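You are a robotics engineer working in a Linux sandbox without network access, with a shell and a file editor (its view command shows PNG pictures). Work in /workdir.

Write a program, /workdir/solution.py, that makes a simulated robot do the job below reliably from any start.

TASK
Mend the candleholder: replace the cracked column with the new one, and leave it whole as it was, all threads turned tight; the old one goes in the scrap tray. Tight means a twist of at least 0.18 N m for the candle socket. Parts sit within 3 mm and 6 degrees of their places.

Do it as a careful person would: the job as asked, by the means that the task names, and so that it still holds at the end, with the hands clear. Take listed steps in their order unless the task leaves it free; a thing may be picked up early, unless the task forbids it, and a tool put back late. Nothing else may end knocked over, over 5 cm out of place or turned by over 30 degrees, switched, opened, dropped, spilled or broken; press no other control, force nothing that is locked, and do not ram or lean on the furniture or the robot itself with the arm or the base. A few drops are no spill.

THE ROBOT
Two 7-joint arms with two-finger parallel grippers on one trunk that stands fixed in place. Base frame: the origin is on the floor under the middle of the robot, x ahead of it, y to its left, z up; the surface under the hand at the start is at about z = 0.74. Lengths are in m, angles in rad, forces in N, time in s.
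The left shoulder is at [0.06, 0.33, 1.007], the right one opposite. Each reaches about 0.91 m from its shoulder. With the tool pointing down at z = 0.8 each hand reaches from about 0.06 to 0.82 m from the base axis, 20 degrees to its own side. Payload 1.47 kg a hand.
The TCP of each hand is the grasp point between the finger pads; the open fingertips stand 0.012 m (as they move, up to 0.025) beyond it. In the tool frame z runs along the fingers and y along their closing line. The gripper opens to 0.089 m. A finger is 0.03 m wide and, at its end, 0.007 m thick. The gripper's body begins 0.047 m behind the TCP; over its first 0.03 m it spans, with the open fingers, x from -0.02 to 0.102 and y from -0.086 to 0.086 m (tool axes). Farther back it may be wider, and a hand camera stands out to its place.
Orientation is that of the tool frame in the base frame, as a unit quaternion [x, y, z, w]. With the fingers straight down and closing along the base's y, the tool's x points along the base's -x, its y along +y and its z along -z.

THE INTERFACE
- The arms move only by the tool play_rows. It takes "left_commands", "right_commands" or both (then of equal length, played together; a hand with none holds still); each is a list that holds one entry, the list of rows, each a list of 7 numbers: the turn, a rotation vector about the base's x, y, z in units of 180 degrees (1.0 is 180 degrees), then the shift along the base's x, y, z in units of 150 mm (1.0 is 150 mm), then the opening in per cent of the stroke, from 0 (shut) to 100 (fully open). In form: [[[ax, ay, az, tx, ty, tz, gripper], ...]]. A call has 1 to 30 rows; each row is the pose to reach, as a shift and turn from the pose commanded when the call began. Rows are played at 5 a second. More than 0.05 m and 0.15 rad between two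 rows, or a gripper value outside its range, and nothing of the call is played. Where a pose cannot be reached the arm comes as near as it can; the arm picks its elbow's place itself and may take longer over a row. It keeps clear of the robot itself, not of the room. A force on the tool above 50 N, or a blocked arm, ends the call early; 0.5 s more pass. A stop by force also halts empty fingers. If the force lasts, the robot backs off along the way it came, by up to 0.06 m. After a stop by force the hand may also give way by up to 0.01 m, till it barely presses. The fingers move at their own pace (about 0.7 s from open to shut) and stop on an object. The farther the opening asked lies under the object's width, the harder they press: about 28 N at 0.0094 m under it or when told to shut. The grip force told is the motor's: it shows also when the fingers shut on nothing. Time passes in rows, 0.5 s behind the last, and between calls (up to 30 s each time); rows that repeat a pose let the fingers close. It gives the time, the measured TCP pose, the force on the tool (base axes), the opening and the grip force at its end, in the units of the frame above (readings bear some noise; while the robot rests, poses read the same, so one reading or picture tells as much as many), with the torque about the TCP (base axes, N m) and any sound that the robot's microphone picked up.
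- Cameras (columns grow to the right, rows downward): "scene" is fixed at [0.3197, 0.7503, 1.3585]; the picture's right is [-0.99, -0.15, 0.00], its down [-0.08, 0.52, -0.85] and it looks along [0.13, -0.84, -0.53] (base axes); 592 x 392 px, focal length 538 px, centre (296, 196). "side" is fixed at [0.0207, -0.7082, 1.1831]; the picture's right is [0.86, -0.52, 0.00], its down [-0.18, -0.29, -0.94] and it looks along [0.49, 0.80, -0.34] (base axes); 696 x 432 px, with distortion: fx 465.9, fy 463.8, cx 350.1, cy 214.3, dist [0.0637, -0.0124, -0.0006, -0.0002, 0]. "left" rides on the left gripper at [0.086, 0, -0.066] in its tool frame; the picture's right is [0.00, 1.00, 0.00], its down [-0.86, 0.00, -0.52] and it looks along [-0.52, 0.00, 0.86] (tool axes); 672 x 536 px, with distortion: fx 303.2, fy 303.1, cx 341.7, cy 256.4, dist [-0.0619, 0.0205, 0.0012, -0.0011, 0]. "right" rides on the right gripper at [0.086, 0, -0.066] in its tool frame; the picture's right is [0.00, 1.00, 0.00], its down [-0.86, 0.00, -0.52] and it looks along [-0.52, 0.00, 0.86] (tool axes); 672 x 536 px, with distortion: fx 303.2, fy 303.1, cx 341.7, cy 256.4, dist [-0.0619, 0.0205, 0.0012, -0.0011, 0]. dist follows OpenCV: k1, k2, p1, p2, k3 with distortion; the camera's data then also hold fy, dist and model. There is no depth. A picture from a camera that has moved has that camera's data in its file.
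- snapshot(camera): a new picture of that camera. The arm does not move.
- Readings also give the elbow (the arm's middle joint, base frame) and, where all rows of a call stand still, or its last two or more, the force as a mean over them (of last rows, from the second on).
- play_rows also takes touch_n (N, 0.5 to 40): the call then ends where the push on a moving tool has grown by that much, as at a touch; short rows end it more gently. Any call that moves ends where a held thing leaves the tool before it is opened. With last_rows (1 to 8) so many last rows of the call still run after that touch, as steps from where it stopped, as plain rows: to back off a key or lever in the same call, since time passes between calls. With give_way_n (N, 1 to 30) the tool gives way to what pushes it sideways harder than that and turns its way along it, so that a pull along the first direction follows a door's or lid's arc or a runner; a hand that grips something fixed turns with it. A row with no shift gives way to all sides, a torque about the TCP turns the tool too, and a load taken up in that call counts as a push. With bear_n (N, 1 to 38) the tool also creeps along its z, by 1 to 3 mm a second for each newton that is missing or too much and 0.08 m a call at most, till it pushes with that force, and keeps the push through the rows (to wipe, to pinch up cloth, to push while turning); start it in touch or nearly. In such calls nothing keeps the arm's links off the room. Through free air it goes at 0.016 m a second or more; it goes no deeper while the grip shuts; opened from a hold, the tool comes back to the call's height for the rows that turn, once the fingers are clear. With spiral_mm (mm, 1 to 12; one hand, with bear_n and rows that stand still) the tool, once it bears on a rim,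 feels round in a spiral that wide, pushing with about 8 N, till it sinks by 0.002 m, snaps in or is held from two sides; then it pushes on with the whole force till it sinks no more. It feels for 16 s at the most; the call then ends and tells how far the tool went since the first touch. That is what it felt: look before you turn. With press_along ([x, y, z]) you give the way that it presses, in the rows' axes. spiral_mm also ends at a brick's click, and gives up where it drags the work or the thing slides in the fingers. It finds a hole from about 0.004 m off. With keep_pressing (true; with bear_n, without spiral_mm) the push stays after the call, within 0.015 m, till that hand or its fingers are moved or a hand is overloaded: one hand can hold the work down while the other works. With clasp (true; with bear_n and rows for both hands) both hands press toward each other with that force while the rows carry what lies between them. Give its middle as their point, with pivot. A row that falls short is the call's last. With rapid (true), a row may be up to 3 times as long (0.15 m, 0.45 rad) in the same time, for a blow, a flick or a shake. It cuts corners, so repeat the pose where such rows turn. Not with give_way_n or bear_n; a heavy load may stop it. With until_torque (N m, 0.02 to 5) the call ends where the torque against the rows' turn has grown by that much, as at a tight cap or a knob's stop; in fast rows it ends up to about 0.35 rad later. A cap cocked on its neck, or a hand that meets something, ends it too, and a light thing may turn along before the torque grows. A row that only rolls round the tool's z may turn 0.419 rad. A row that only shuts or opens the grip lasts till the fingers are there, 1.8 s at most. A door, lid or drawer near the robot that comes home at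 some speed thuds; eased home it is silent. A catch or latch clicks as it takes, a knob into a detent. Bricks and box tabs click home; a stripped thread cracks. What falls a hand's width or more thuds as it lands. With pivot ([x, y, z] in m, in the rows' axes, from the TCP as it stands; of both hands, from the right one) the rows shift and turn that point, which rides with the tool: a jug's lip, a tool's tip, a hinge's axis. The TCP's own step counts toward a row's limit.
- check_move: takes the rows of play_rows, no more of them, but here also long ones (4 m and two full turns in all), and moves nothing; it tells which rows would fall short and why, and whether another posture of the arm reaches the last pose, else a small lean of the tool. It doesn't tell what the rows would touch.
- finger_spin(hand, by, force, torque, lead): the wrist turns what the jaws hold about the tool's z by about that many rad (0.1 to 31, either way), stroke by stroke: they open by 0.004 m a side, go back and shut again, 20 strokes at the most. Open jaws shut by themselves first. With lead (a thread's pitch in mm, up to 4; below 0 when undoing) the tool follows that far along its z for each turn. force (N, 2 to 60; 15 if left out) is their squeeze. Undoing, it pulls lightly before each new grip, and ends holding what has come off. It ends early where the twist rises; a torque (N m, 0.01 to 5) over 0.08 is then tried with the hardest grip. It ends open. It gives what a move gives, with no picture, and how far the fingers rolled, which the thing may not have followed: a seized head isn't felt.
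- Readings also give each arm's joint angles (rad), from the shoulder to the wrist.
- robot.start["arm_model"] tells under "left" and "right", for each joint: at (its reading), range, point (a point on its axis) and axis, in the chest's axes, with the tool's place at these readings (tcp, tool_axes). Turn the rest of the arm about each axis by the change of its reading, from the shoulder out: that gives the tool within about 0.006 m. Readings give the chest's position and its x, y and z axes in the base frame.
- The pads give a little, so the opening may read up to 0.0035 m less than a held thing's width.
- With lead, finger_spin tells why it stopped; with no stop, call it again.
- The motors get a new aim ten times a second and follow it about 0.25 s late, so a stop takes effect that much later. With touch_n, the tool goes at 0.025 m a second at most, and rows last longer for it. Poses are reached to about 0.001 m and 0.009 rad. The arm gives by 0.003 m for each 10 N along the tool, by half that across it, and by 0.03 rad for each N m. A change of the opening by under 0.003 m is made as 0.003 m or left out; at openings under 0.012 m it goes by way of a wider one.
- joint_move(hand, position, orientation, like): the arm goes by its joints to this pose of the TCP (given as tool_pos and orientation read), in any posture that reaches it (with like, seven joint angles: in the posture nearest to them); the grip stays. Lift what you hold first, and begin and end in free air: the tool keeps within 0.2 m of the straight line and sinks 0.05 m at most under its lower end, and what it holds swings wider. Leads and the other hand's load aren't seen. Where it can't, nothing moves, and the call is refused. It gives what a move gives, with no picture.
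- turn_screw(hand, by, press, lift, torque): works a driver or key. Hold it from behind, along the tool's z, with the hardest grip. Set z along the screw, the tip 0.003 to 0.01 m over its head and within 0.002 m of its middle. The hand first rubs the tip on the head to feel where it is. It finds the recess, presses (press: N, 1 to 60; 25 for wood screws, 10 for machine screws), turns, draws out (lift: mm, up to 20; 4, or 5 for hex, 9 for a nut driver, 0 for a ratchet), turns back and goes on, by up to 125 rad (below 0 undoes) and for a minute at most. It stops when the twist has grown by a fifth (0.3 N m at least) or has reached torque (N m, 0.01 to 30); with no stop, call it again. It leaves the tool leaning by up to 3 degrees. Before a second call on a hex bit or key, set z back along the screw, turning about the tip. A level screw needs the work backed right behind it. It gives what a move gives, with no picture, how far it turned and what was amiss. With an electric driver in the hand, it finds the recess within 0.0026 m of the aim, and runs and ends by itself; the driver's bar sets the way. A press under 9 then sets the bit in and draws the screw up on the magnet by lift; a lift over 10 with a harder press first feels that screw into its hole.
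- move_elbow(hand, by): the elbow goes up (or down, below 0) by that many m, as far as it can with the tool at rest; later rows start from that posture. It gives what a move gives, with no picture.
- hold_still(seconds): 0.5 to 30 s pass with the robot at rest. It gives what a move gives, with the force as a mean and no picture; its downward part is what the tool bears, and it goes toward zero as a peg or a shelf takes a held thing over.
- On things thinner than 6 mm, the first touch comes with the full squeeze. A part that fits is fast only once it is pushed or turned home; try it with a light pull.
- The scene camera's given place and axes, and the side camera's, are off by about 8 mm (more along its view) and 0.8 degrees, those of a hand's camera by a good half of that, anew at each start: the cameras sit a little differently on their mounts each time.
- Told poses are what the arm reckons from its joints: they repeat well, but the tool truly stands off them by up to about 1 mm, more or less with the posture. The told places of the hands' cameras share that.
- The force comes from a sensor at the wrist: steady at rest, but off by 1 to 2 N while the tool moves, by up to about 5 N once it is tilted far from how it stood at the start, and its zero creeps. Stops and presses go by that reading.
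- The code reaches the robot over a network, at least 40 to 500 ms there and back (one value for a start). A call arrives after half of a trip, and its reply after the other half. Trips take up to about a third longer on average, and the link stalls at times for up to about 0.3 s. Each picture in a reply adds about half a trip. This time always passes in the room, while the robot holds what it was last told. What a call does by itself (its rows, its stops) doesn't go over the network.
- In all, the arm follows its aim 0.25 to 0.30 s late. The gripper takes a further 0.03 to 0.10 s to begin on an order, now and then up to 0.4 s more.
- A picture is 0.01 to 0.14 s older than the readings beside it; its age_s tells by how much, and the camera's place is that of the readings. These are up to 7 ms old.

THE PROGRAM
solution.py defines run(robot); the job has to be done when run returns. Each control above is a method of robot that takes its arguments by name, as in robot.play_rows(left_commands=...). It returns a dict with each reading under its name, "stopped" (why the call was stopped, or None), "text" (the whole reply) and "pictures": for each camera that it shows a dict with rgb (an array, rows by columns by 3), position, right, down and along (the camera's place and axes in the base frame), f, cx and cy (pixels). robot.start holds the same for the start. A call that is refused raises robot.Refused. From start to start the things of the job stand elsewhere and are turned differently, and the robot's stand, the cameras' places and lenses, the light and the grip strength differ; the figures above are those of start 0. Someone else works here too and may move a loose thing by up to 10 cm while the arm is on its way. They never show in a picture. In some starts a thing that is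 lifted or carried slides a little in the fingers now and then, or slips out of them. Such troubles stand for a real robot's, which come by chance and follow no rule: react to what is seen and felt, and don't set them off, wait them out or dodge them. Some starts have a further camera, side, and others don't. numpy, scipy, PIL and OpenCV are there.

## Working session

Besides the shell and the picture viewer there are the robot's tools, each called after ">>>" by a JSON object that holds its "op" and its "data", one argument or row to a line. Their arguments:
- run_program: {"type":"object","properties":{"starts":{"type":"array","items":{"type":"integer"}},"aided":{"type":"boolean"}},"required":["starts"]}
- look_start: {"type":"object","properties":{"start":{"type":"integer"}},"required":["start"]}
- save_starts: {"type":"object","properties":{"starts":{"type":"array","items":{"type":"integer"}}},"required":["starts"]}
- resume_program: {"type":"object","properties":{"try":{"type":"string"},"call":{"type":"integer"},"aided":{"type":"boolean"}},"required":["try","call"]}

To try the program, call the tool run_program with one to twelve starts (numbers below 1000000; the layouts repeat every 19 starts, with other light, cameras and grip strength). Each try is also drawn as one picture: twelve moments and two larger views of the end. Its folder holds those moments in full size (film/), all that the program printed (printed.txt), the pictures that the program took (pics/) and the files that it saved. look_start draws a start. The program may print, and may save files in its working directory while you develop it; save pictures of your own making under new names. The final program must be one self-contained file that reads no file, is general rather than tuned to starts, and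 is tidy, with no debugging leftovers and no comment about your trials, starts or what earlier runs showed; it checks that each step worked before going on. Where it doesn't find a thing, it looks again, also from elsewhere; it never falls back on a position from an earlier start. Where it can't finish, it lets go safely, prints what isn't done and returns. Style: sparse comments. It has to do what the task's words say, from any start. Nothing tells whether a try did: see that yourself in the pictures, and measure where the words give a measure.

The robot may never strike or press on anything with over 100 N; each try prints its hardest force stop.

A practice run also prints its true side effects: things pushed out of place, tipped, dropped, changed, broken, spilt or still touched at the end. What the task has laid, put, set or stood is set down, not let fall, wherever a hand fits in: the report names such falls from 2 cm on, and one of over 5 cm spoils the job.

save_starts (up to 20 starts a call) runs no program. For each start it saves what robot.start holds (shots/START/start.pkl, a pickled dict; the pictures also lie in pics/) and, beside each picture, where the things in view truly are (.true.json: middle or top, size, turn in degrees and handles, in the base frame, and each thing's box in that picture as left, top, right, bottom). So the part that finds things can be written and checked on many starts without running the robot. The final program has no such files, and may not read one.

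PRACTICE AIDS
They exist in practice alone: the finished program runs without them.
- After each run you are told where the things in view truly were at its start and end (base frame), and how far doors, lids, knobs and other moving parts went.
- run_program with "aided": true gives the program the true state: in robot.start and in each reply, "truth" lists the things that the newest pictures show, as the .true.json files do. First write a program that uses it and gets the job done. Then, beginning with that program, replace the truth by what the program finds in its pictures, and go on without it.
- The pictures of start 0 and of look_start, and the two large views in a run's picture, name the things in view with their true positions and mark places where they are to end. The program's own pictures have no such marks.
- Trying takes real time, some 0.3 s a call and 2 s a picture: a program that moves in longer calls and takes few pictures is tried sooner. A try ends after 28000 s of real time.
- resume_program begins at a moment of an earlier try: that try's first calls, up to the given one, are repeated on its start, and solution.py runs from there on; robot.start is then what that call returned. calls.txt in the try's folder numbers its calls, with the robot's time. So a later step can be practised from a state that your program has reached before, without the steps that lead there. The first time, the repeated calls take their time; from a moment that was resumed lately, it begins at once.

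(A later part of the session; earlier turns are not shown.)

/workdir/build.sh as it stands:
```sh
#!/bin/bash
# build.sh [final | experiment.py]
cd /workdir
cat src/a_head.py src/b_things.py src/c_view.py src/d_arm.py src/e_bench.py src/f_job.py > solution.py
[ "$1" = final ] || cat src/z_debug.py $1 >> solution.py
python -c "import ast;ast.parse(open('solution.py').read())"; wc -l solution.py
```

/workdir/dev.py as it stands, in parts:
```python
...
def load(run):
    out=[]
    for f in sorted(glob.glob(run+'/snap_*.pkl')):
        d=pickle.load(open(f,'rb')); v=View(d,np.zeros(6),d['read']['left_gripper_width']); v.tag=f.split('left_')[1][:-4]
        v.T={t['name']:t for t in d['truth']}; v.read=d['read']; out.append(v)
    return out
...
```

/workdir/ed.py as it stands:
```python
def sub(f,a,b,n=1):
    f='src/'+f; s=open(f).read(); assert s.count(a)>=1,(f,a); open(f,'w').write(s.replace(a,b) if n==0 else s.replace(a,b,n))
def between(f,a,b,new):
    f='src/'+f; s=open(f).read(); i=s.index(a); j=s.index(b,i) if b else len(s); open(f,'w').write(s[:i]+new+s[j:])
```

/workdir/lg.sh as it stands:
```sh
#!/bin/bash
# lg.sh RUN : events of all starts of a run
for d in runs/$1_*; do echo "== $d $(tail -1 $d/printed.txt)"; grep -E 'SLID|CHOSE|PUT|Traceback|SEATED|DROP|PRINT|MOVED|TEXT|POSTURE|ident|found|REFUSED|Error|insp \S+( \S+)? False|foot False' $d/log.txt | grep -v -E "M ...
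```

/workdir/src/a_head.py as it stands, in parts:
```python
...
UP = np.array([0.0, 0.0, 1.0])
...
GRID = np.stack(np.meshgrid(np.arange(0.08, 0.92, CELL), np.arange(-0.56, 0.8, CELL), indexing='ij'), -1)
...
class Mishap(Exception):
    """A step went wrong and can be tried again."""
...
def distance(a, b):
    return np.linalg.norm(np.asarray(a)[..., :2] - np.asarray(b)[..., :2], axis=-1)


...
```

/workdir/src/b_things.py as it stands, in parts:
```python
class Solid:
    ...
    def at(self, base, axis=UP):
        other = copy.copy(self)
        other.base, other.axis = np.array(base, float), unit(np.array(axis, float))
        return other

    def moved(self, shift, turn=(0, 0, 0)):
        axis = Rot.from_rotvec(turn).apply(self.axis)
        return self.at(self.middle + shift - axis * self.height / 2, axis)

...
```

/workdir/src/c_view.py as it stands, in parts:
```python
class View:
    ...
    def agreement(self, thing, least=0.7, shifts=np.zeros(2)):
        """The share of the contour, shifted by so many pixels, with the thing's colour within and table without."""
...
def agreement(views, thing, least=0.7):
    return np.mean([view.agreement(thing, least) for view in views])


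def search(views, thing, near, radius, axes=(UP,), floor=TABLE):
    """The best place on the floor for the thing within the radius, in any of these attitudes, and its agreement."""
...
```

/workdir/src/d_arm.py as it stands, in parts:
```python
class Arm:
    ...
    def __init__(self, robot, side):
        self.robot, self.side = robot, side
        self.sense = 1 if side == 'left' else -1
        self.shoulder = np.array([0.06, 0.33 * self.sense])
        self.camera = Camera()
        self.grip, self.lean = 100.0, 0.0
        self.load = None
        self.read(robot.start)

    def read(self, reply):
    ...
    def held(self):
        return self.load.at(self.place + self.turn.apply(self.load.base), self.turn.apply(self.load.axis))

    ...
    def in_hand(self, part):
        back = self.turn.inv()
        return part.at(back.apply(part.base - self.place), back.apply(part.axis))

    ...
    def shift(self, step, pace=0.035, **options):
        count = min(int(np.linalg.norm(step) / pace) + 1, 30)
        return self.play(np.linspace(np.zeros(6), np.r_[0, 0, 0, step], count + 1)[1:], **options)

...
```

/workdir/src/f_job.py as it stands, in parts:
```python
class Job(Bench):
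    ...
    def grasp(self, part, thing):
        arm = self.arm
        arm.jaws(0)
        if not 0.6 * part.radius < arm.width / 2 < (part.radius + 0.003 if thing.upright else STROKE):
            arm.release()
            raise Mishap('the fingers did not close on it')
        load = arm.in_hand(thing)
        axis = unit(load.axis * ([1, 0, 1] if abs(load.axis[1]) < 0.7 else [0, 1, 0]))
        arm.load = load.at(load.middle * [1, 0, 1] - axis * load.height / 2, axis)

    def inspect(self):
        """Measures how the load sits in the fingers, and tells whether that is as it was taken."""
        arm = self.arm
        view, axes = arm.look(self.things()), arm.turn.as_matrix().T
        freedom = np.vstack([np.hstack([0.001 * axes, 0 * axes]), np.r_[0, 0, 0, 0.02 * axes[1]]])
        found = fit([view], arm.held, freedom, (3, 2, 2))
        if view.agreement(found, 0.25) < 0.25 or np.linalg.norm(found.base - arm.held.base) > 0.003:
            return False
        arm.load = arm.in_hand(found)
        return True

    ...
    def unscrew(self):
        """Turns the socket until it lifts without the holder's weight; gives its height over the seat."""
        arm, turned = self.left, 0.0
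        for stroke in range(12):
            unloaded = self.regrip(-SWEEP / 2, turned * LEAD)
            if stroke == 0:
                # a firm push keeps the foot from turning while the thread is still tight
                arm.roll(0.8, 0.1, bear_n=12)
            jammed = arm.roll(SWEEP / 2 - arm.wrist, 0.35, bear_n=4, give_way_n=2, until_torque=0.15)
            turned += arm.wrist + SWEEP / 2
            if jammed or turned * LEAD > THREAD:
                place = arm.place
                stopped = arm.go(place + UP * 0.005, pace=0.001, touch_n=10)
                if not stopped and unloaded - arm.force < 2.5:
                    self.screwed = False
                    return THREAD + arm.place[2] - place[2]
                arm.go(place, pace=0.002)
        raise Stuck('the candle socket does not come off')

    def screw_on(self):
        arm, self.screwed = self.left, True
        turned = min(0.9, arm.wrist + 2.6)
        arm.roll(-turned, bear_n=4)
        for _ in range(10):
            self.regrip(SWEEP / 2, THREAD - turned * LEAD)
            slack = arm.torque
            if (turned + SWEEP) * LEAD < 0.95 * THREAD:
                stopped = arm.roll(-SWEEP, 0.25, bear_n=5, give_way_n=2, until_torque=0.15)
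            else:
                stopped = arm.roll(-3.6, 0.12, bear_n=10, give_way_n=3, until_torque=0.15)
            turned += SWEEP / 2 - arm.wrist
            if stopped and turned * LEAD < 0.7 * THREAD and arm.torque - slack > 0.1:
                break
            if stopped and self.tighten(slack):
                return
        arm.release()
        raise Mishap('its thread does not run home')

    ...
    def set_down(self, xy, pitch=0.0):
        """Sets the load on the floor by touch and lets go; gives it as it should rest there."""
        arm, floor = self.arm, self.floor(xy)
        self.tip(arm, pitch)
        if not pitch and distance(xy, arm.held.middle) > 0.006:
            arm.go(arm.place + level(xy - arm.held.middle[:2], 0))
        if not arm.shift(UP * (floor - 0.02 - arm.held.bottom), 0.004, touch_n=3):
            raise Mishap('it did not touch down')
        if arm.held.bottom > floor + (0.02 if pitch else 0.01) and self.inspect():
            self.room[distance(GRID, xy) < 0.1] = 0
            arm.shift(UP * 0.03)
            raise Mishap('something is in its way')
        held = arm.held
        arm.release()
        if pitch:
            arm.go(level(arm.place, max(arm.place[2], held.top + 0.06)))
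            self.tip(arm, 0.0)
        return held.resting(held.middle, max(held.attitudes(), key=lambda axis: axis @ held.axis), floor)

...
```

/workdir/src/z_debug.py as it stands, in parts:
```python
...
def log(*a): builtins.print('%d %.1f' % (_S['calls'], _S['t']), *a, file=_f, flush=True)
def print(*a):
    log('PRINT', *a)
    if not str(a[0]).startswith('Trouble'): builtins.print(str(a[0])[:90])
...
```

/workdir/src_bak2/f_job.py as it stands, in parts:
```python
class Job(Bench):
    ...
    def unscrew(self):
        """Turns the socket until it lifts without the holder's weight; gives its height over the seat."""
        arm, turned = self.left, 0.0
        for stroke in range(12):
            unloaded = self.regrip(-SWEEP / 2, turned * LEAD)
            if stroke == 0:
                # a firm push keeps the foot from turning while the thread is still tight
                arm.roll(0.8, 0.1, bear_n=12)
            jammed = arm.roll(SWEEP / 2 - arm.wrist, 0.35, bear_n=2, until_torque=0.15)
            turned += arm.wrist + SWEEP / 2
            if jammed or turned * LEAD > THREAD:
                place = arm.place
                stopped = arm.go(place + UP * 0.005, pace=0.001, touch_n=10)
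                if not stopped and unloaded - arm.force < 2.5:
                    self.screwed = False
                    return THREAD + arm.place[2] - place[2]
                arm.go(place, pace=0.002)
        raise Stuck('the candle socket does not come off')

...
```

>>> {"op": "resume_program", "data": {
  "try": "027_start62",
  "call": 78,
  "aided": true
}}

```text
start 62: the program ran to its end; ended at 871 s after 415 calls; force stops 0; side effects: lamp socket is still touched; picture: runs/028_start62/film.png
truly, at the start (base frame, m): marble foot middle [0.372, 0.162, 0.796], turned -82.0 degrees; new column middle [0.448, 0.004, 0.775], turned -128.0 degrees; brass gallery middle [0.372, 0.162, 0.846], turned -82.0 degrees; beeswax stub middle [0.372, 0.162, 0.889], turned -82.0 degrees; glass chimney middle [0.372, 0.162, 0.902], turned -82.0 degrees; candle socket middle [0.372, 0.162, 0.862], turned -82.0 degrees; cracked column middle [0.372, 0.162, 0.803], turned -82.0 degrees; lamp scrap top [0.38, -0.17, 0.744], turned -90.0 degrees; scrap tray middle [0.38, -0.17, 0.754], turned -90.0 degrees
truly, at the end (base frame, m): marble foot middle [0.383, 0.155, 0.797], turned -96.0 degrees; new column middle [0.448, 0.004, 0.775], turned -128.0 degrees; brass gallery middle [0.383, 0.155, 0.847], turned 75.0 degrees; beeswax stub middle [0.257, 0.032, 0.77], turned -82.0 degrees; glass chimney middle [0.367, 0.336, 0.8], turned -82.0 degrees; candle socket middle [0.383, 0.155, 0.864], turned 23.0 degrees; cracked column middle [0.382, 0.155, 0.803], turned -90.0 degrees; lamp scrap top [0.38, -0.17, 0.744], turned -90.0 degrees; scrap tray middle [0.38, -0.17, 0.754], turned -90.0 degrees; leaflet middle [0.74, 0.336, 0.873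], turned -98.0 degrees
b12 +0/0/8N/0.3 +0/0/4N/0.3 +0/0/6N/0.3 +0/1/8N/0.1 -1/1/10N/0.3 +0/0/8N/0.2 +1/1/8N/0.4 +0/0/9N/0.2 +0/0/8N/0.3 +0/0/9N/0.1 -1/1/7N/0.3 -2/2/6N/0.2
b5g2 +0/0/4N/0.7 +0/0/2N/0.2 +0/0/1N/0.3 +0/0/2N/0.2 +0/0/3N/0.6 +0/0/3N/0.4 +0/0/1N/0.1 +0/0/1N/0.4 +0/0/3N/0.3 +0/0/3N/0.2 +0/0/1N/0.6 +0/0/1N/0.4
g1 +1/0/3N/0.3 +1/1/3N/0.3 +0/0/1N/0.4 +0/0/1N/0.2 -7/2/1N/0.6 -5/1/1N/0.2 +1/0/2N/0.3 +0/0/3N/0.3 +0/0/1N/0.3 -4/1/0N/0.2 +0/0/0N/0.3 -2/2/0N/0.4
b2 +0/0/5N/0.3 +0/0/2N/0.2 +0/0/2N/0.5 +1/1/2N/0.2 +0/0/3N/0.1 +0/0/2N/0.2 +0/0/4N/0.4 +0/0/4N/0.3 +2/1/2N/0.4 -1/0/3N/0.6 +0/0/2N/0.3 -4/3/2N/0.1
b18 +0/0/12N/0.1 +0/0/11N/0.4 +0/1/11N/0.3 -1/0/10N/0.1 +0/0/11N/0.2 +0/1/12N/0.3 +0/1/11N/0.3 +0/0/11N/0.4 +0/0/10N/0.3 +0/1/13N/0.3 +0/0/11N/0.2 -1/1/12N/0.1
t 871.1 calls 415 pics 60 cpu 9
```

```bash
cd /workdir && python - <<'E'
exec(open('ed.py').read())
sub('f_job.py','0.35, bear_n=2, until_torque=0.15)','0.35, bear_n=4, give_way_n=2, until_torque=0.15)')
sub('f_job.py','0.25, bear_n=5, until_torque=0.15)','0.25, bear_n=5, give_way_n=2, until_torque=0.15)')
sub('f_job.py','0.12, bear_n=10, until_torque=0.15)','0.12, bear_n=10, give_way_n=3, until_torque=0.15)')
E
./build.sh
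```

```text
1361 solution.py
```

>>> {"op": "run_program", "data": {
  "starts": [62,51,37,61,44,63],
  "aided": true
}}

```text
start 62: the program ran to its end; ended at 563 s after 316 calls; force stops 0; side effects: none; picture: runs/029_start62/film.png
truly, at the start (base frame, m): marble foot middle [0.372, 0.162, 0.796], turned -82.0 degrees; new column middle [0.448, 0.004, 0.775], turned -128.0 degrees; brass gallery middle [0.372, 0.162, 0.846], turned -82.0 degrees; beeswax stub middle [0.372, 0.162, 0.889], turned -82.0 degrees; glass chimney middle [0.372, 0.162, 0.902], turned -82.0 degrees; candle socket middle [0.372, 0.162, 0.862], turned -82.0 degrees; cracked column middle [0.372, 0.162, 0.803], turned -82.0 degrees; lamp scrap top [0.38, -0.17, 0.744], turned -90.0 degrees; scrap tray middle [0.38, -0.17, 0.754], turned -90.0 degrees
truly, at the end (base frame, m): marble foot middle [0.372, 0.162, 0.796], turned -81.0 degrees; new column middle [0.372, 0.162, 0.803], turned -128.0 degrees; brass gallery middle [0.372, 0.163, 0.846], turned -83.0 degrees; beeswax stub middle [0.372, 0.162, 0.889], turned -82.0 degrees; glass chimney middle [0.372, 0.164, 0.902], turned -82.0 degrees; candle socket middle [0.372, 0.162, 0.862], turned -84.0 degrees; cracked column middle [0.381, -0.176, 0.779], turned -81.0 degrees; lamp scrap top [0.38, -0.17, 0.744], turned -90.0 degrees
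The candle socket took a twist of 0.37 N m.
The candleholder is mended.
t 562.5 calls 316 pics 64 cpu 21

start 51: the program ran to its end; ended at 592 s after 308 calls; force stops 0; side effects: none; picture: runs/029_start51/film.png
truly, at the start (base frame, m): marble foot middle [0.434, 0.159, 0.796], turned -134.0 degrees; new column middle [0.587, 0.261, 0.775], turned 143.0 degrees; brass gallery middle [0.434, 0.159, 0.846], turned -134.0 degrees; beeswax stub middle [0.434, 0.159, 0.889], turned -134.0 degrees; glass chimney middle [0.434, 0.159, 0.902], turned -134.0 degrees; candle socket middle [0.434, 0.159, 0.862], turned -134.0 degrees; cracked column middle [0.434, 0.159, 0.803], turned -134.0 degrees; lamp scrap top [0.492, -0.027, 0.744], turned 124.0 degrees; scrap tray middle [0.492, -0.027, 0.754], turned 124.0 degrees
truly, at the end (base frame, m): marble foot middle [0.435, 0.159, 0.796], turned -125.0 degrees; new column middle [0.435, 0.159, 0.803], turned 150.0 degrees; brass gallery middle [0.436, 0.158, 0.846], turned -139.0 degrees; beeswax stub middle [0.436, 0.158, 0.889], turned -134.0 degrees; glass chimney middle [0.437, 0.159, 0.902], turned -134.0 degrees; candle socket middle [0.435, 0.159, 0.862], turned -151.0 degrees; cracked column middle [0.5, -0.032, 0.779], turned -131.0 degrees; lamp scrap top [0.492, -0.027, 0.744], turned 124.0 degrees
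The candle socket took a twist of 0.35 N m.
The candleholder is mended.
t 591.9 calls 308 pics 65 cpu 21

start 37: the program ran to its end; ended at 603 s after 322 calls; force stops 0; side effects: none; picture: runs/029_start37/film.png
truly, at the start (base frame, m): marble foot middle [0.618, 0.159, 0.796], turned -37.0 degrees; new column middle [0.374, 0.035, 0.775], turned 120.0 degrees; brass gallery middle [0.618, 0.159, 0.846], turned -37.0 degrees; beeswax stub middle [0.618, 0.159, 0.889], turned -37.0 degrees; glass chimney middle [0.618, 0.159, 0.902], turned -37.0 degrees; candle socket middle [0.618, 0.159, 0.862], turned -37.0 degrees; cracked column middle [0.618, 0.159, 0.803], turned -37.0 degrees; lamp scrap top [0.445, -0.133, 0.744], turned -110.0 degrees; scrap tray middle [0.445, -0.133, 0.754], turned -110.0 degrees
truly, at the end (base frame, m): marble foot middle [0.618, 0.159, 0.796], turned -37.0 degrees; new column middle [0.619, 0.159, 0.803], turned 120.0 degrees; brass gallery middle [0.619, 0.16, 0.846], turned -52.0 degrees; beeswax stub middle [0.618, 0.16, 0.889], turned -37.0 degrees; glass chimney middle [0.62, 0.159, 0.902], turned -36.0 degrees; candle socket middle [0.618, 0.159, 0.862], turned 149.0 degrees; cracked column middle [0.448, -0.134, 0.779], turned -51.0 degrees
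The candle socket took a twist of 0.32 N m.
The candleholder is mended.
t 602.4 calls 322 pics 63 cpu 20

start 61: the program ran to its end; ended at 539 s after 298 calls; force stops 0; side effects: none; picture: runs/029_start61/film.png
truly, at the start (base frame, m): marble foot middle [0.386, 0.154, 0.796], turned -168.0 degrees; new column middle [0.47, 0.026, 0.775], turned -154.0 degrees; brass gallery middle [0.386, 0.154, 0.846], turned -168.0 degrees; beeswax stub middle [0.386, 0.154, 0.889], turned -168.0 degrees; glass chimney middle [0.386, 0.154, 0.902], turned -168.0 degrees; candle socket middle [0.386, 0.154, 0.862], turned -168.0 degrees; cracked column middle [0.386, 0.154, 0.803], turned -168.0 degrees; lamp scrap top [0.38, -0.17, 0.744], turned -90.0 degrees; scrap tray middle [0.38, -0.17, 0.754], turned -90.0 degrees; leaflet middle [0.685, 0.14, 0.873], turned -107.0 degrees
truly, at the end (base frame, m): marble foot middle [0.388, 0.152, 0.796], turned -166.0 degrees; new column middle [0.388, 0.152, 0.803], turned -96.0 degrees; brass gallery middle [0.389, 0.152, 0.846], turned -168.0 degrees; beeswax stub middle [0.388, 0.152, 0.889], turned -167.0 degrees; glass chimney middle [0.389, 0.152, 0.902], turned -167.0 degrees; candle socket middle [0.388, 0.152, 0.862], turned -100.0 degrees; cracked column middle [0.38, -0.176, 0.779], turned -165.0 degrees; lamp scrap top [0.38, -0.17, 0.744], turned -90.0 degrees
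The candle socket took a twist of 0.33 N m.
The candleholder is mended.
t 539.2 calls 298 pics 64 cpu 22

start 44: the program ran to its end; ended at 789 s after 443 calls; force stops 0; side effects: none; picture: runs/029_start44/film.png
truly, at the start (base frame, m): marble foot middle [0.586, 0.256, 0.796], turned -122.0 degrees; new column middle [0.448, 0.124, 0.775], turned 161.0 degrees; brass gallery middle [0.586, 0.256, 0.846], turned -122.0 degrees; beeswax stub middle [0.586, 0.256, 0.889], turned -122.0 degrees; glass chimney middle [0.586, 0.256, 0.902], turned -122.0 degrees; candle socket middle [0.586, 0.256, 0.862], turned -122.0 degrees; cracked column middle [0.586, 0.256, 0.803], turned -122.0 degrees; lamp scrap top [0.48, -0.17, 0.744], turned -90.0 degrees; scrap tray middle [0.48, -0.17, 0.754], turned -90.0 degrees
truly, at the end (base frame, m): marble foot middle [0.586, 0.255, 0.796], turned -129.0 degrees; new column middle [0.586, 0.255, 0.803], turned 158.0 degrees; brass gallery middle [0.587, 0.255, 0.846], turned -137.0 degrees; beeswax stub middle [0.586, 0.254, 0.889], turned -123.0 degrees; glass chimney middle [0.586, 0.255, 0.902], turned -116.0 degrees; candle socket middle [0.586, 0.255, 0.862], turned -85.0 degrees; cracked column middle [0.48, -0.172, 0.779], turned -121.0 degrees; lamp scrap top [0.48, -0.17, 0.744], turned -90.0 degrees
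The candle socket took a twist of 0.33 N m.
The candleholder is mended.
t 789.2 calls 443 pics 94 cpu 26

start 63: the program ran to its end; ended at 633 s after 302 calls; force stops 0; side effects: none; picture: runs/029_start63/film.png
truly, at the start (base frame, m): marble foot middle [0.586, 0.256, 0.796], turned -122.0 degrees; new column middle [0.448, 0.124, 0.775], turned 161.0 degrees; brass gallery middle [0.586, 0.256, 0.846], turned -122.0 degrees; beeswax stub middle [0.586, 0.256, 0.889], turned -122.0 degrees; glass chimney middle [0.586, 0.256, 0.902], turned -122.0 degrees; candle socket middle [0.586, 0.256, 0.862], turned -122.0 degrees; cracked column middle [0.586, 0.256, 0.803], turned -122.0 degrees; lamp scrap top [0.48, -0.17, 0.744], turned -90.0 degrees; scrap tray middle [0.48, -0.17, 0.754], turned -90.0 degrees
truly, at the end (base frame, m): marble foot middle [0.587, 0.256, 0.796], turned -123.0 degrees; new column middle [0.587, 0.256, 0.803], turned 160.0 degrees; brass gallery middle [0.586, 0.255, 0.846], turned 88.0 degrees; beeswax stub middle [0.587, 0.256, 0.889], turned -122.0 degrees; glass chimney middle [0.587, 0.256, 0.902], turned -121.0 degrees; candle socket middle [0.587, 0.256, 0.862], turned 86.0 degrees; cracked column middle [0.476, -0.172, 0.779], turned -122.0 degrees; lamp scrap top [0.48, -0.17, 0.744], turned -90.0 degrees
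The candle socket took a twist of 0.26 N m.
The candleholder is mended.
t 632.8 calls 302 pics 63 cpu 21
```

```bash
cd /workdir; ./lg.sh 029 170 | cut -c1-170 | grep -v -E "MOVED (new|brass|candle|cracked|beeswax)|unbent|SEATED candle socket None" | head -50; for s in 51 44 63; do echo $s; grep -E "footyaw.*screw" runs/029_start$s/log.txt | sed -e "s/'//g" -e 's/  */ /g' -e 's/\[fetch.*take_off, //' -e 's/\[assemble, //' -e 's/, until_torque: 0.15//' -e 's/give_way_n/g/' -e 's/bear_n/b/' -e 's/keep_pressing: True/k/'| cut -c1-140; done
```

```text
== runs/029_start37 t 602.4 calls 322 pics 63 cpu 20
269 518.1 PRINT The candle socket took a twist of 0.32 N m.
== runs/029_start44 t 789.2 calls 443 pics 94 cpu 26
27 62.9 SLID glass chimney [-0.3 -0.3 45.8] tilt 0 w 0.0492 z 0.8888 [park, carry, travel]
175 319.8 insp new column False [-0.08 -0. 42.2 ] lean 0.4 err [-0. -0.4 24.3] 35
175 319.8 PRINT Trouble with the new column: it has slid in the fingers.
178 324.2 insp new column False [-0.08 -0. 42.2 ] lean 0.4 err [ 0.3 -1.2 25.1] 36
292 495.5 PRINT The candle socket took a twist of 0.33 N m.
295 497.8 SEATED candle socket (array([0.59, 0.25, 0.87]), np.float64(11.309932474020227)) 1 58
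334 576.0 TEXT [the left tool went since the first touch: [-0.0001, -0.0002, -0.0008]] [assemble, push_home]
336 582.0 PRINT Trouble with the chimney: it does not go home.
340 588.9 PRINT Trouble with the chimney: something is in its way.
344 596.1 PRINT Trouble with the chimney: something is in its way.
348 602.9 PRINT Trouble with the chimney: something is in its way.
352 611.0 PRINT Trouble with the chimney: something is in its way.
356 618.4 PRINT Trouble with the chimney: something is in its way.
360 625.4 PRINT Trouble with the chimney: something is in its way.
364 633.6 PRINT Trouble with the chimney: something is in its way.
368 641.7 PRINT Trouble with the chimney: something is in its way.
369 647.0 SLID glass chimney [-0.4 0. 63.3] tilt 0 w 0.0444 z 0.8893 [park, carry, travel]
373 652.1 PRINT Trouble with the chimney: something is in its way.
378 665.6 PRINT Trouble with the chimney: something is in its way.
383 679.2 PRINT Trouble with the chimney: something is in its way.
384 684.4 SLID glass chimney [-0.7 -0.1 66. ] tilt 0 w 0.0444 z 0.889 [park, carry, travel]
388 690.0 PRINT Trouble with the chimney: something is in its way.
392 695.9 PRINT Trouble with the chimney: something is in its way.
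396 704.2 PRINT Trouble with the chimney: something is in its way.
400 711.6 PRINT Trouble with the chimney: something is in its way.
404 718.2 PRINT Trouble with the chimney: something is in its way.
409 730.2 PRINT Trouble with the chimney: something is in its way.
414 743.2 PRINT Trouble with the chimney: something is in its way.
== runs/029_start51 t 591.9 calls 308 pics 65 cpu 21
161 329.2 TEXT [the left tool went since the first touch: [-0.0014, -0.0002, -0.0702]] [assemble, push_home]
182 363.6 TEXT [the left tool went since the first touch: [-0.0013, 0.0004, -0.0137], stopped in row 5 (left hand): it sank and bears again, or is held from two sides] [a
208 416.8 TEXT [the left tool went since the first touch: [0.0003, 0.0005, -0.0011]] [assemble, push_home]
257 507.6 PRINT The candle socket took a twist of 0.35 N m.
== runs/029_start61 t 539.2 calls 298 pics 64 cpu 22
209 375.3 TEXT [the left tool went since the first touch: [-0.0009, 0.0014, -0.0061], stopped in row 5 (left hand): it sank and bears again, or is held from two sides] [a
256 459.1 PRINT The candle socket took a twist of 0.33 N m.
277 504.4 TEXT [the left tool went since the first touch: [0.0, 0.0004, -0.0002]] [assemble, push_home]
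== runs/029_start62 t 562.5 calls 316 pics 64 cpu 21
271 493.4 PRINT The candle socket took a twist of 0.37 N m.
== runs/029_start63 t 632.8 calls 302 pics 63 cpu 21
257 548.1 PRINT The candle socket took a twist of 0.26 N m.
51
69 142.2 . {b: 12} False [0.4337, 0.1569, 0.8862] F [-6.3, 1.5, 12.9] Tz -0.02 w 0.0304 j7 -1.447 footyaw -132.0 unscrew, roll]
70 145.2 . {b: 4, g: 2} False [0.4341, 0.1596, 0.8871] F [-0.4, 2.7, 4.0] Tz -0.01 w 0.0304 j7 2.222 footyaw -131.0 unscrew, roll]
78 159.1 . {b: 4, g: 2} False [0.4343, 0.1592, 0.8884] F [-0.1, 2.6, 4.5] Tz -0.03 w 0.0299 j7 2.204 footyaw -131.0 unscrew, roll]
84 170.7 . {b: 4, g: 2} False [0.4344, 0.1584, 0.8891] F [0.3, 0.9, 3.5] Tz -0.03 w 0.0293 j7 2.231 footyaw -131.0 unscrew, roll]
91 183.2 . {b: 4, g: 2} False [0.4344, 0.1581, 0.89] F [-0.3, -0.6, 5.1] Tz -0.03 w 0.0287 j7 2.239 footyaw -131.0 unscrew, roll]
97 194.7 . {b: 4, g: 2} False [0.4344, 0.1583, 0.8898] F [-1.9, 1.2, 4.6] Tz -0.03 w 0.0293 j7 2.229 footyaw -131.0 unscrew, roll]
103 206.2 . {b: 4, g: 2} False [0.4345, 0.1584, 0.8907] F [-0.9, 1.4, 4.2] Tz -0.01 w 0.0293 j7 2.225 footyaw -131.0 unscrew, roll]
104 208.4 . {touch_n: 10} False [0.4336, 0.159, 0.8934] F [0.2, 0.1, -0.7] Tz 0.0 w 0.0293 j7 2.222 footyaw -131.0 unscrew, go]
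209 418.2 . {b: 4} False [0.4347, 0.1584, 0.8897] F [-4.0, 1.2, 3.7] Tz 0.02 w 0.0304 j7 -2.058 footyaw -124.0 screw_on, roll]
217 433.5 . {b: 5, g: 2} False [0.436, 0.1595, 0.89] F [2.7, -0.2, 4.2] Tz 0.03 w 0.0299 j7 -2.241 footyaw -124.0 screw_on, roll]
225 448.3 . {b: 5, g: 2} False [0.4349, 0.1589, 0.8898] F [1.7, 0.5, 3.6] Tz 0.02 w 0.0304 j7 -2.253 footyaw -124.0 screw_on, roll]
233 462.7 . {b: 5, g: 2} False [0.4361, 0.1594, 0.8877] F [1.1, -0.4, 5.4] Tz 0.01 w 0.0304 j7 -2.25 footyaw -124.0 screw_on, roll]
240 476.6 . {b: 5, g: 2} False [0.4353, 0.1592, 0.8871] F [1.5, -0.3, 4.2] Tz 0.02 w 0.0299 j7 -2.255 footyaw -125.0 screw_on, roll]
248 491.9 . {b: 5, g: 2} False [0.4358, 0.159, 0.8858] F [1.6, -0.9, 3.9] Tz 0.03 w 0.0293 j7 -2.232 footyaw -125.0 screw_on, roll]
254 504.0 . {b: 10, g: 3} True [0.4342, 0.1588, 0.8867] F [-0.3, -0.6, 0.1] Tz -0.16 w 0.0293 j7 0.456 footyaw -125.0 screw_on, roll]
255 505.2 . {b: 8, k} False [0.4345, 0.1588, 0.8866] F [-5.5, 1.9, 12.2] Tz 0.15 w 0.0287 j7 0.398 footyaw -125.0 screw_on, tighten, roll]
256 506.4 . {b: 8, k} False [0.4347, 0.1591, 0.8866] F [-3.0, 0.3, 6.4] Tz 0.26 w 0.0287 j7 0.328 footyaw -125.0 screw_on, tighten, roll]
257 507.6 . {b: 8, k} False [0.4348, 0.1591, 0.8866] F [-1.7, 0.4, 7.3] Tz 0.35 w 0.0293 j7 0.265 footyaw -125.0 screw_on, tighten, roll]
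44
72 140.3 . {b: 12} False [0.5849, 0.2546, 0.8873] F [-2.4, 1.7, 11.6] Tz -0.04 w 0.0304 j7 -1.428 footyaw -122.0 unscrew, roll]
73 143.2 . {b: 4, g: 2} False [0.5856, 0.2566, 0.8877] F [-0.1, 3.6, 5.4] Tz -0.04 w 0.0304 j7 1.862 footyaw -122.0 unscrew, roll]
81 155.4 . {b: 4, g: 2} False [0.5855, 0.2555, 0.888] F [0.6, 0.6, 3.8] Tz -0.03 w 0.0292 j7 1.822 footyaw -121.0 unscrew, roll]
89 167.6 . {b: 4, g: 2} False [0.5856, 0.2561, 0.8889] F [-0.6, -0.1, 4.6] Tz -0.05 w 0.0304 j7 1.847 footyaw -121.0 unscrew, roll]
97 179.8 . {b: 4, g: 2} False [0.5859, 0.2551, 0.8892] F [1.6, -1.4, 3.7] Tz -0.04 w 0.0292 j7 1.888 footyaw -121.0 unscrew, roll]
104 191.1 . {b: 4, g: 2} False [0.5854, 0.2557, 0.8905] F [0.0, -0.2, 4.7] Tz -0.03 w 0.0304 j7 1.943 footyaw -121.0 unscrew, roll]
110 201.7 . {b: 4, g: 2} False [0.5856, 0.2554, 0.8908] F [0.3, 0.6, 4.0] Tz -0.01 w 0.0296 j7 2.005 footyaw -121.0 unscrew, roll]
118 214.1 . {b: 4, g: 2} False [0.5854, 0.2562, 0.8912] F [-3.0, 2.2, 5.3] Tz -0.01 w 0.0292 j7 2.035 footyaw -121.0 unscrew, roll]
119 216.2 . {touch_n: 10} False [0.5852, 0.256, 0.892] F [2.3, 2.0, -1.6] Tz 0.0 w 0.0292 j7 2.042 footyaw -121.0 unscrew, go]
237 405.4 . {b: 4} False [0.5851, 0.2552, 0.8905] F [-1.6, 0.3, 3.9] Tz 0.03 w 0.0292 j7 -2.208 footyaw -121.0 screw_on, roll]
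243 417.3 . {b: 5, g: 2} False [0.586, 0.2556, 0.8898] F [0.9, 1.2, 5.0] Tz 0.03 w 0.0292 j7 -2.257 footyaw -121.0 screw_on, roll]
249 429.2 . {b: 5, g: 2} False [0.5854, 0.2555, 0.8889] F [-0.2, 0.6, 4.3] Tz 0.02 w 0.0296 j7 -2.258 footyaw -121.0 screw_on, roll]
257 443.6 . {b: 5, g: 2} False [0.5854, 0.2555, 0.8881] F [-1.7, 1.1, 5.2] Tz 0.02 w 0.0304 j7 -2.246 footyaw -121.0 screw_on, roll]
263 455.0 . {b: 5, g: 2} False [0.5854, 0.2552, 0.8872] F [-2.4, -0.8, 5.9] Tz 0.03 w 0.0304 j7 -2.243 footyaw -121.0 screw_on, roll]
271 468.7 . {b: 5, g: 2} False [0.5861, 0.2562, 0.886] F [2.9, 0.4, 5.6] Tz 0.04 w 0.03 j7 -2.264 footyaw -121.0 screw_on, roll]
277 479.9 . {b: 10, g: 3} True [0.5849, 0.255, 0.8863] F [0.4, 0.0, 1.1] Tz -0.16 w 0.0292 j7 0.339 footyaw -121.0 screw_on, roll]
278 480.9 . {b: 8, k} False [0.5857, 0.2547, 0.8857] F [-1.8, 0.6, 8.4] Tz 0.03 w 0.0304 j7 0.276 footyaw -128.0 screw_on, tighten, roll]
279 482.0 . {b: 8, k} False [0.5856, 0.2547, 0.8856] F [-0.6, -0.3, 7.6] Tz 0.03 w 0.0304 j7 0.206 footyaw -128.0 screw_on, tighten, roll]
280 483.0 . {b: 8, k} False [0.5856, 0.2548, 0.8856] F [-1.0, -0.3, 7.8] Tz 0.03 w 0.0304 j7 0.14 footyaw -128.0 screw_on, tighten, roll]
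281 484.1 . {b: 8, k} False [0.5856, 0.2548, 0.8855] F [-0.6, -0.4, 7.9] Tz 0.08 w 0.0304 j7 0.072 footyaw -128.0 screw_on, tighten, roll]
282 485.1 . {b: 8, k} False [0.5856, 0.2548, 0.8855] F [-1.0, -0.5, 7.7] Tz 0.11 w 0.0304 j7 0.002 footyaw -128.0 screw_on, tighten, roll]
283 486.1 . {b: 8, k} False [0.5856, 0.2548, 0.8854] F [-0.8, -0.5, 7.6] Tz 0.14 w 0.0304 j7 -0.063 footyaw -128.0 screw_on, tighten, roll]
284 487.1 . {b: 8, k} False [0.5857, 0.2548, 0.8853] F [-2.4, 0.7, 8.7] Tz 0.18 w 0.0304 j7 -0.134 footyaw -128.0 screw_on, tighten, roll]
285 488.2 . {b: 8, k} False [0.5857, 0.2549, 0.8853] F [-1.1, -0.6, 8.0] Tz 0.21 w 0.0304 j7 -0.204 footyaw -128.0 screw_on, tighten, roll]
286 489.2 . {b: 8, k} False [0.5855, 0.2551, 0.8848] F [0.1, -0.5, 7.1] Tz 0.23 w 0.0304 j7 -0.274 footyaw -128.0 screw_on, tighten, roll]
287 490.3 . {b: 8, k} False [0.5857, 0.2551, 0.8844] F [0.3, -0.8, 6.9] Tz 0.14 w 0.0304 j7 -0.34 footyaw -128.0 screw_on, tighten, roll]
288 491.4 . {b: 8, k} False [0.5858, 0.2551, 0.8845] F [0.4, -0.6, 6.2] Tz 0.1 w 0.03 j7 -0.41 footyaw -128.0 screw_on, tighten, roll]
289 492.4 . {b: 8, k} False [0.5856, 0.2551, 0.884] F [-1.8, 0.8, 8.3] Tz 0.06 w 0.0296 j7 -0.473 footyaw -128.0 screw_on, tighten, roll]
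290 493.5 . {b: 8, k} False [0.5858, 0.2551, 0.8831] F [-1.3, 0.2, 8.2] Tz 0.02 w 0.0292 j7 -0.548 footyaw -129.0 screw_on, tighten, roll]
291 494.5 . {b: 8, k} False [0.5857, 0.2554, 0.883] F [-2.0, 0.5, 8.6] Tz 0.24 w 0.0288 j7 -0.609 footyaw -129.0 screw_on, tighten, roll]
292 495.5 . {b: 8, k} False [0.5856, 0.2554, 0.8829] F [-1.7, 0.2, 9.0] Tz 0.34 w 0.0288 j7 -0.677 footyaw -129.0 screw_on, tighten, roll]
63
64 150.5 . {b: 12} False [0.586, 0.2555, 0.8871] F [-6.6, 1.9, 12.1] Tz -0.03 w 0.0304 j7 -1.449 footyaw -122.0 unscrew, roll]
65 153.7 . {b: 4, g: 2} False [0.5857, 0.2559, 0.8879] F [-1.3, 1.1, 4.5] Tz -0.02 w 0.0304 j7 2.15 footyaw -122.0 unscrew, roll]
73 169.3 . {b: 4, g: 2} False [0.5855, 0.2562, 0.8879] F [0.0, 1.7, 2.8] Tz -0.03 w 0.0304 j7 2.122 footyaw -121.0 unscrew, roll]
80 183.4 . {b: 4, g: 2} False [0.5859, 0.2558, 0.8886] F [-0.8, 1.5, 4.4] Tz -0.03 w 0.0304 j7 2.131 footyaw -121.0 unscrew, roll]
86 196.1 . {b: 4, g: 2} False [0.5857, 0.2557, 0.8894] F [-0.1, 0.9, 3.3] Tz -0.04 w 0.0304 j7 2.126 footyaw -121.0 unscrew, roll]
94 211.2 . {b: 4, g: 2} False [0.586, 0.2557, 0.8901] F [0.3, 1.2, 4.9] Tz -0.03 w 0.03 j7 2.124 footyaw -121.0 unscrew, roll]
100 224.1 . {b: 4, g: 2} False [0.5864, 0.2561, 0.8911] F [-0.9, 1.1, 5.2] Tz 0.0 w 0.03 j7 2.117 footyaw -121.0 unscrew, roll]
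101 226.5 . {touch_n: 10} False [0.5854, 0.2558, 0.8928] F [0.8, 0.5, -0.6] Tz 0.0 w 0.03 j7 2.115 footyaw -121.0 unscrew, go]
210 449.3 . {b: 4} False [0.5847, 0.2546, 0.8913] F [-4.4, 2.0, 5.0] Tz 0.03 w 0.03 j7 -2.272 footyaw -121.0 screw_on, roll]
216 463.4 . {b: 5, g: 2} False [0.5868, 0.2563, 0.8898] F [2.8, 0.6, 3.7] Tz 0.03 w 0.029 j7 -2.243 footyaw -121.0 screw_on, roll]
224 480.1 . {b: 5, g: 2} False [0.5864, 0.256, 0.8881] F [0.6, 0.9, 6.1] Tz 0.03 w 0.029 j7 -2.234 footyaw -121.0 screw_on, roll]
232 496.7 . {b: 5, g: 2} False [0.5865, 0.2558, 0.888] F [0.6, 1.1, 4.2] Tz 0.02 w 0.0297 j7 -2.25 footyaw -121.0 screw_on, roll]
240 513.4 . {b: 5, g: 2} False [0.5864, 0.2561, 0.887] F [2.5, 0.9, 4.4] Tz 0.01 w 0.03 j7 -2.246 footyaw -121.0 screw_on, roll]
246 527.2 . {b: 5, g: 2} False [0.5869, 0.2561, 0.8861] F [2.9, 1.1, 5.3] Tz 0.04 w 0.0304 j7 -2.25 footyaw -121.0 screw_on, roll]
254 543.8 . {b: 10, g: 3} True [0.5839, 0.2553, 0.8859] F [1.0, 0.6, 0.3] Tz -0.16 w 0.03 j7 0.223 footyaw -121.0 screw_on, roll]
255 545.2 . {b: 8, k} False [0.5848, 0.2562, 0.8856] F [-2.9, 1.1, 8.2] Tz 0.28 w 0.0304 j7 0.168 footyaw -122.0 screw_on, tighten, roll]
256 546.7 . {b: 8, k} False [0.5853, 0.2563, 0.8851] F [-2.4, 2.0, 8.2] Tz 0.14 w 0.0304 j7 0.101 footyaw -123.0 screw_on, tighten, roll]
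257 548.1 . {b: 8, k} False [0.5861, 0.2565, 0.885] F [-1.4, 1.8, 7.6] Tz 0.17 w 0.0304 j7 0.03 footyaw -123.0 screw_on, tighten, roll]
```

```bash
cd /workdir && awk '$1>=322 && $1<=345' runs/029_start44/log.txt | sed -e "s/'//g" -e 's/  */ /g' | cut -c1-200; echo ...; awk '$1>=408' runs/029_start44/log.txt | sed -e "s/'//g" -e 's/  */ /g' | cut -c1-200; ls runs/029_start44 | grep snap | sed -n '64,72p;86,94p'
```

```text
323 542.2 . {touch_n: 5} False [0.4165, 0.2873, 0.8426] F [0.4, -1.0, 0.6] Tz 0.01 w 0.0884 j7 -1.485 footyaw -129.0 [fetch, pick, reach_down, go]
327 547.1 HELD glass chimney [-0.5 -0.1 61. ] tilt 1 w 0.0448 z 0.873 [fetch, pick, shift]
328 547.1 insp chimney True [ 1.23 0.1 103.47] lean -0.7 err [-0.1 -0.8 17.5] 68
330 550.6 foot True [584.97 254.03] [ -1. -1. -46.]
332 554.4 . {touch_n: 5} False [0.585, 0.2548, 1.0254] F [0.1, -1.0, -0.8] Tz 0.01 w 0.0448 j7 -1.396 footyaw -129.0 [assemble, go]
333 558.8 . {touch_n: 7} True [0.5863, 0.2545, 0.9634] F [1.0, -0.9, 0.5] Tz 0.02 w 0.0448 j7 -1.393 footyaw -129.0 [assemble, push_home, shift]
334 576.0 TEXT [the left tool went since the first touch: [-0.0001, -0.0002, -0.0008]] [assemble, push_home]
334 576.0 . {bear_n: 8, spiral_mm: 4} False [0.5857, 0.2544, 0.9625] F [0.1, -1.1, 7.3] Tz 0.04 w 0.0444 j7 -1.379 footyaw -129.0 [assemble, push_home]
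335 577.2 . {touch_n: 7} True [0.5854, 0.2546, 0.9625] F [1.5, -1.1, 0.8] Tz 0.03 w 0.0444 j7 -1.381 footyaw -129.0 [assemble, push_home, shift]
336 582.0 . {touch_n: 6} False [0.5843, 0.255, 1.0645] F [-0.2, -0.4, -0.8] Tz 0.0 w 0.0444 j7 -1.384 footyaw -129.0 [assemble, draw_off, shift]
336 582.0 PRINT Trouble with the chimney: it does not go home.
338 587.8 . {touch_n: 3} True [0.4166, 0.224, 0.8604] F [-0.3, -0.3, 0.7] Tz 0.0 w 0.0444 j7 -1.325 footyaw -129.0 [park, set_down, shift]
339 587.8 insp chimney True [ 2.14 -0.69 103.99] lean -1.3 err [ 0.4 -1.8 16.4] 70
340 588.9 PRINT Trouble with the chimney: something is in its way.
342 595.0 . {touch_n: 3} True [0.5277, 0.4159, 0.8604] F [-0.4, -0.5, 0.7] Tz 0.02 w 0.0444 j7 -1.752 footyaw -129.0 [park, set_down, shift]
343 595.0 insp chimney True [ 4.2 0.22 104.99] lean -2.5 err [-0.4 -1.7 15.4] 71
344 596.1 PRINT Trouble with the chimney: something is in its way.
...
408 729.1 insp chimney True [ 3.64 0.18 114.32] lean -3.9 err [ 0.1 0.3 11.6] 86
409 730.2 PRINT Trouble with the chimney: something is in its way.
412 742.1 . {touch_n: 3} True [0.4629, 0.7202, 0.8662] F [-0.3, 0.2, 0.4] Tz 0.01 w 0.0444 j7 -2.431 footyaw -129.0 [park, set_down, shift]
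413 742.1 insp chimney True [ 3.56 0.43 114.99] lean -3.7 err [-0.4 0.5 11.1] 87
414 743.2 PRINT Trouble with the chimney: something is in its way.
416 748.0 . {touch_n: 3} True [0.3531, 0.7047, 0.8659] F [-0.6, 0.3, 0.2] Tz 0.0 w 0.0444 j7 -2.532 footyaw -129.0 [park, set_down, shift]
424 758.4 . {touch_n: 5} False [0.3525, 0.7046, 0.843] F [-0.3, 0.2, 0.2] Tz 0.01 w 0.0888 j7 -2.55 footyaw -129.0 [fetch, pick, reach_down, go]
429 763.5 HELD glass chimney [-0.4 -0.1 43.2] tilt 0 w 0.0496 z 0.8732 [fetch, pick, shift]
430 763.5 insp chimney True [ 0.51 0.14 103.04] lean -1.2 err [-0.3 0.3 0.2] 91
433 770.9 foot True [585.17 253.66] [ -0.8 -1.3 -46. ]
435 774.8 . {touch_n: 5} False [0.5852, 0.2553, 1.0244] F [-0.3, 0.1, -0.7] Tz 0.0 w 0.0496 j7 -1.401 footyaw -129.0 [assemble, go]
439 783.2 . {touch_n: 7} True [0.5856, 0.2544, 0.9451] F [0.7, -0.8, 0.5] Tz 0.0 w 0.0496 j7 -1.395 footyaw -129.0 [assemble, push_home, shift]
442 785.5 DONE assemble chimney
442 785.5 PRINT The candleholder is mended.
snap_063_left_assemble-inspect.pkl
snap_064_left_assemble.pkl
snap_065_left_assemble.pkl
snap_066_left_pick-sight_part.pkl
snap_067_left_fetch-pick.pkl
snap_068_left_assemble-inspect.pkl
snap_069_left_assemble.pkl
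snap_070_left_set_down-inspect.pkl
snap_071_left_set_down-inspect.pkl
snap_085_left_set_down-inspect.pkl
snap_086_left_set_down-inspect.pkl
snap_087_left_set_down-inspect.pkl
snap_088_left_park-leave.pkl
snap_089_left_pick-sight_part.pkl
snap_090_left_fetch-pick.pkl
snap_091_left_assemble-inspect.pkl
snap_092_left_assemble.pkl
snap_093_left_assemble.pkl
```

```bash
cd /workdir && python - <<'E'
exec(open('ed.py').read())
sub('d_arm.py','''        self.load = None
        self.read(robot.start)''','''        self.load, self.first_width = None, 0.0
        self.read(robot.start)''')
sub('f_job.py','''        arm.load = load.at(load.middle * [1, 0, 1] - axis * load.height / 2, axis)
''','''        arm.load, arm.first_width = load.at(load.middle * [1, 0, 1] - axis * load.height / 2, axis), arm.width
''')
sub('f_job.py','''        if view.agreement(found, 0.25) < 0.25 or np.linalg.norm(found.base - arm.held.base) > 0.003:
            return False
''','''        slid = np.linalg.norm(found.base - arm.held.base) > 0.003 or abs(arm.width - arm.first_width) > 0.003
        if slid or view.agreement(found, 0.25) < 0.25:
            return False
''')
sub('f_job.py','''        if not arm.shift(UP * (floor - 0.02 - arm.held.bottom), 0.004, touch_n=3):
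            raise Mishap('it did not touch down')
        if arm.held.bottom > floor + (0.02 if pitch else 0.01) and self.inspect():
            self.room[distance(GRID, xy) < 0.1] = 0
            arm.shift(UP * 0.03)
            raise Mishap('something is in its way')
''','''        if not arm.shift(UP * (floor - 0.005 - arm.place[2]), 0.004, touch_n=3):
            raise Mishap('it did not touch down')
        early = arm.held.bottom - floor
        if early > (0.02 if pitch else 0.01) and self.inspect():
            # either something lies here or the load hangs lower than it looks; the next spot tells
            self.room[distance(GRID, xy) < 0.1] = 0
            arm.load = arm.in_hand(arm.held.moved(-UP * early))
            arm.shift(UP * 0.03)
            raise Mishap('it touched down early')
''')
E
grep -h -E "HELD" runs/027_*/log.txt runs/029_*/log.txt | awk '{print $4,$5}' | sort | uniq -c | head; python - <<'E'
import glob,pickle,re,collections
# width at inspect vs width when first held
D=collections.defaultdict(list)
for d in sorted(glob.glob('/workdir/runs/02[79]_*')):
    for l in open(d+'/log.txt'):
        m=re.search(r'HELD (\S+ \S+) .* w ([0-9.]+)',l)
        if m: D[m[1]].append(float(m[2]))
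for k,v in D.items(): print(k,min(v),max(v),len(v))
E
./build.sh
```

```text
     32 beeswax stub
     32 brass gallery
     35 candle socket
     16 cracked column
     33 glass chimney
     17 new column
glass chimney 0.0448 0.0509 33
beeswax stub 0.0211 0.0215 32
candle socket 0.0288 0.04 35
brass gallery 0.0587 0.0601 32
cracked column 0.052 0.0541 16
new column 0.0452 0.054 17
1365 solution.py
```

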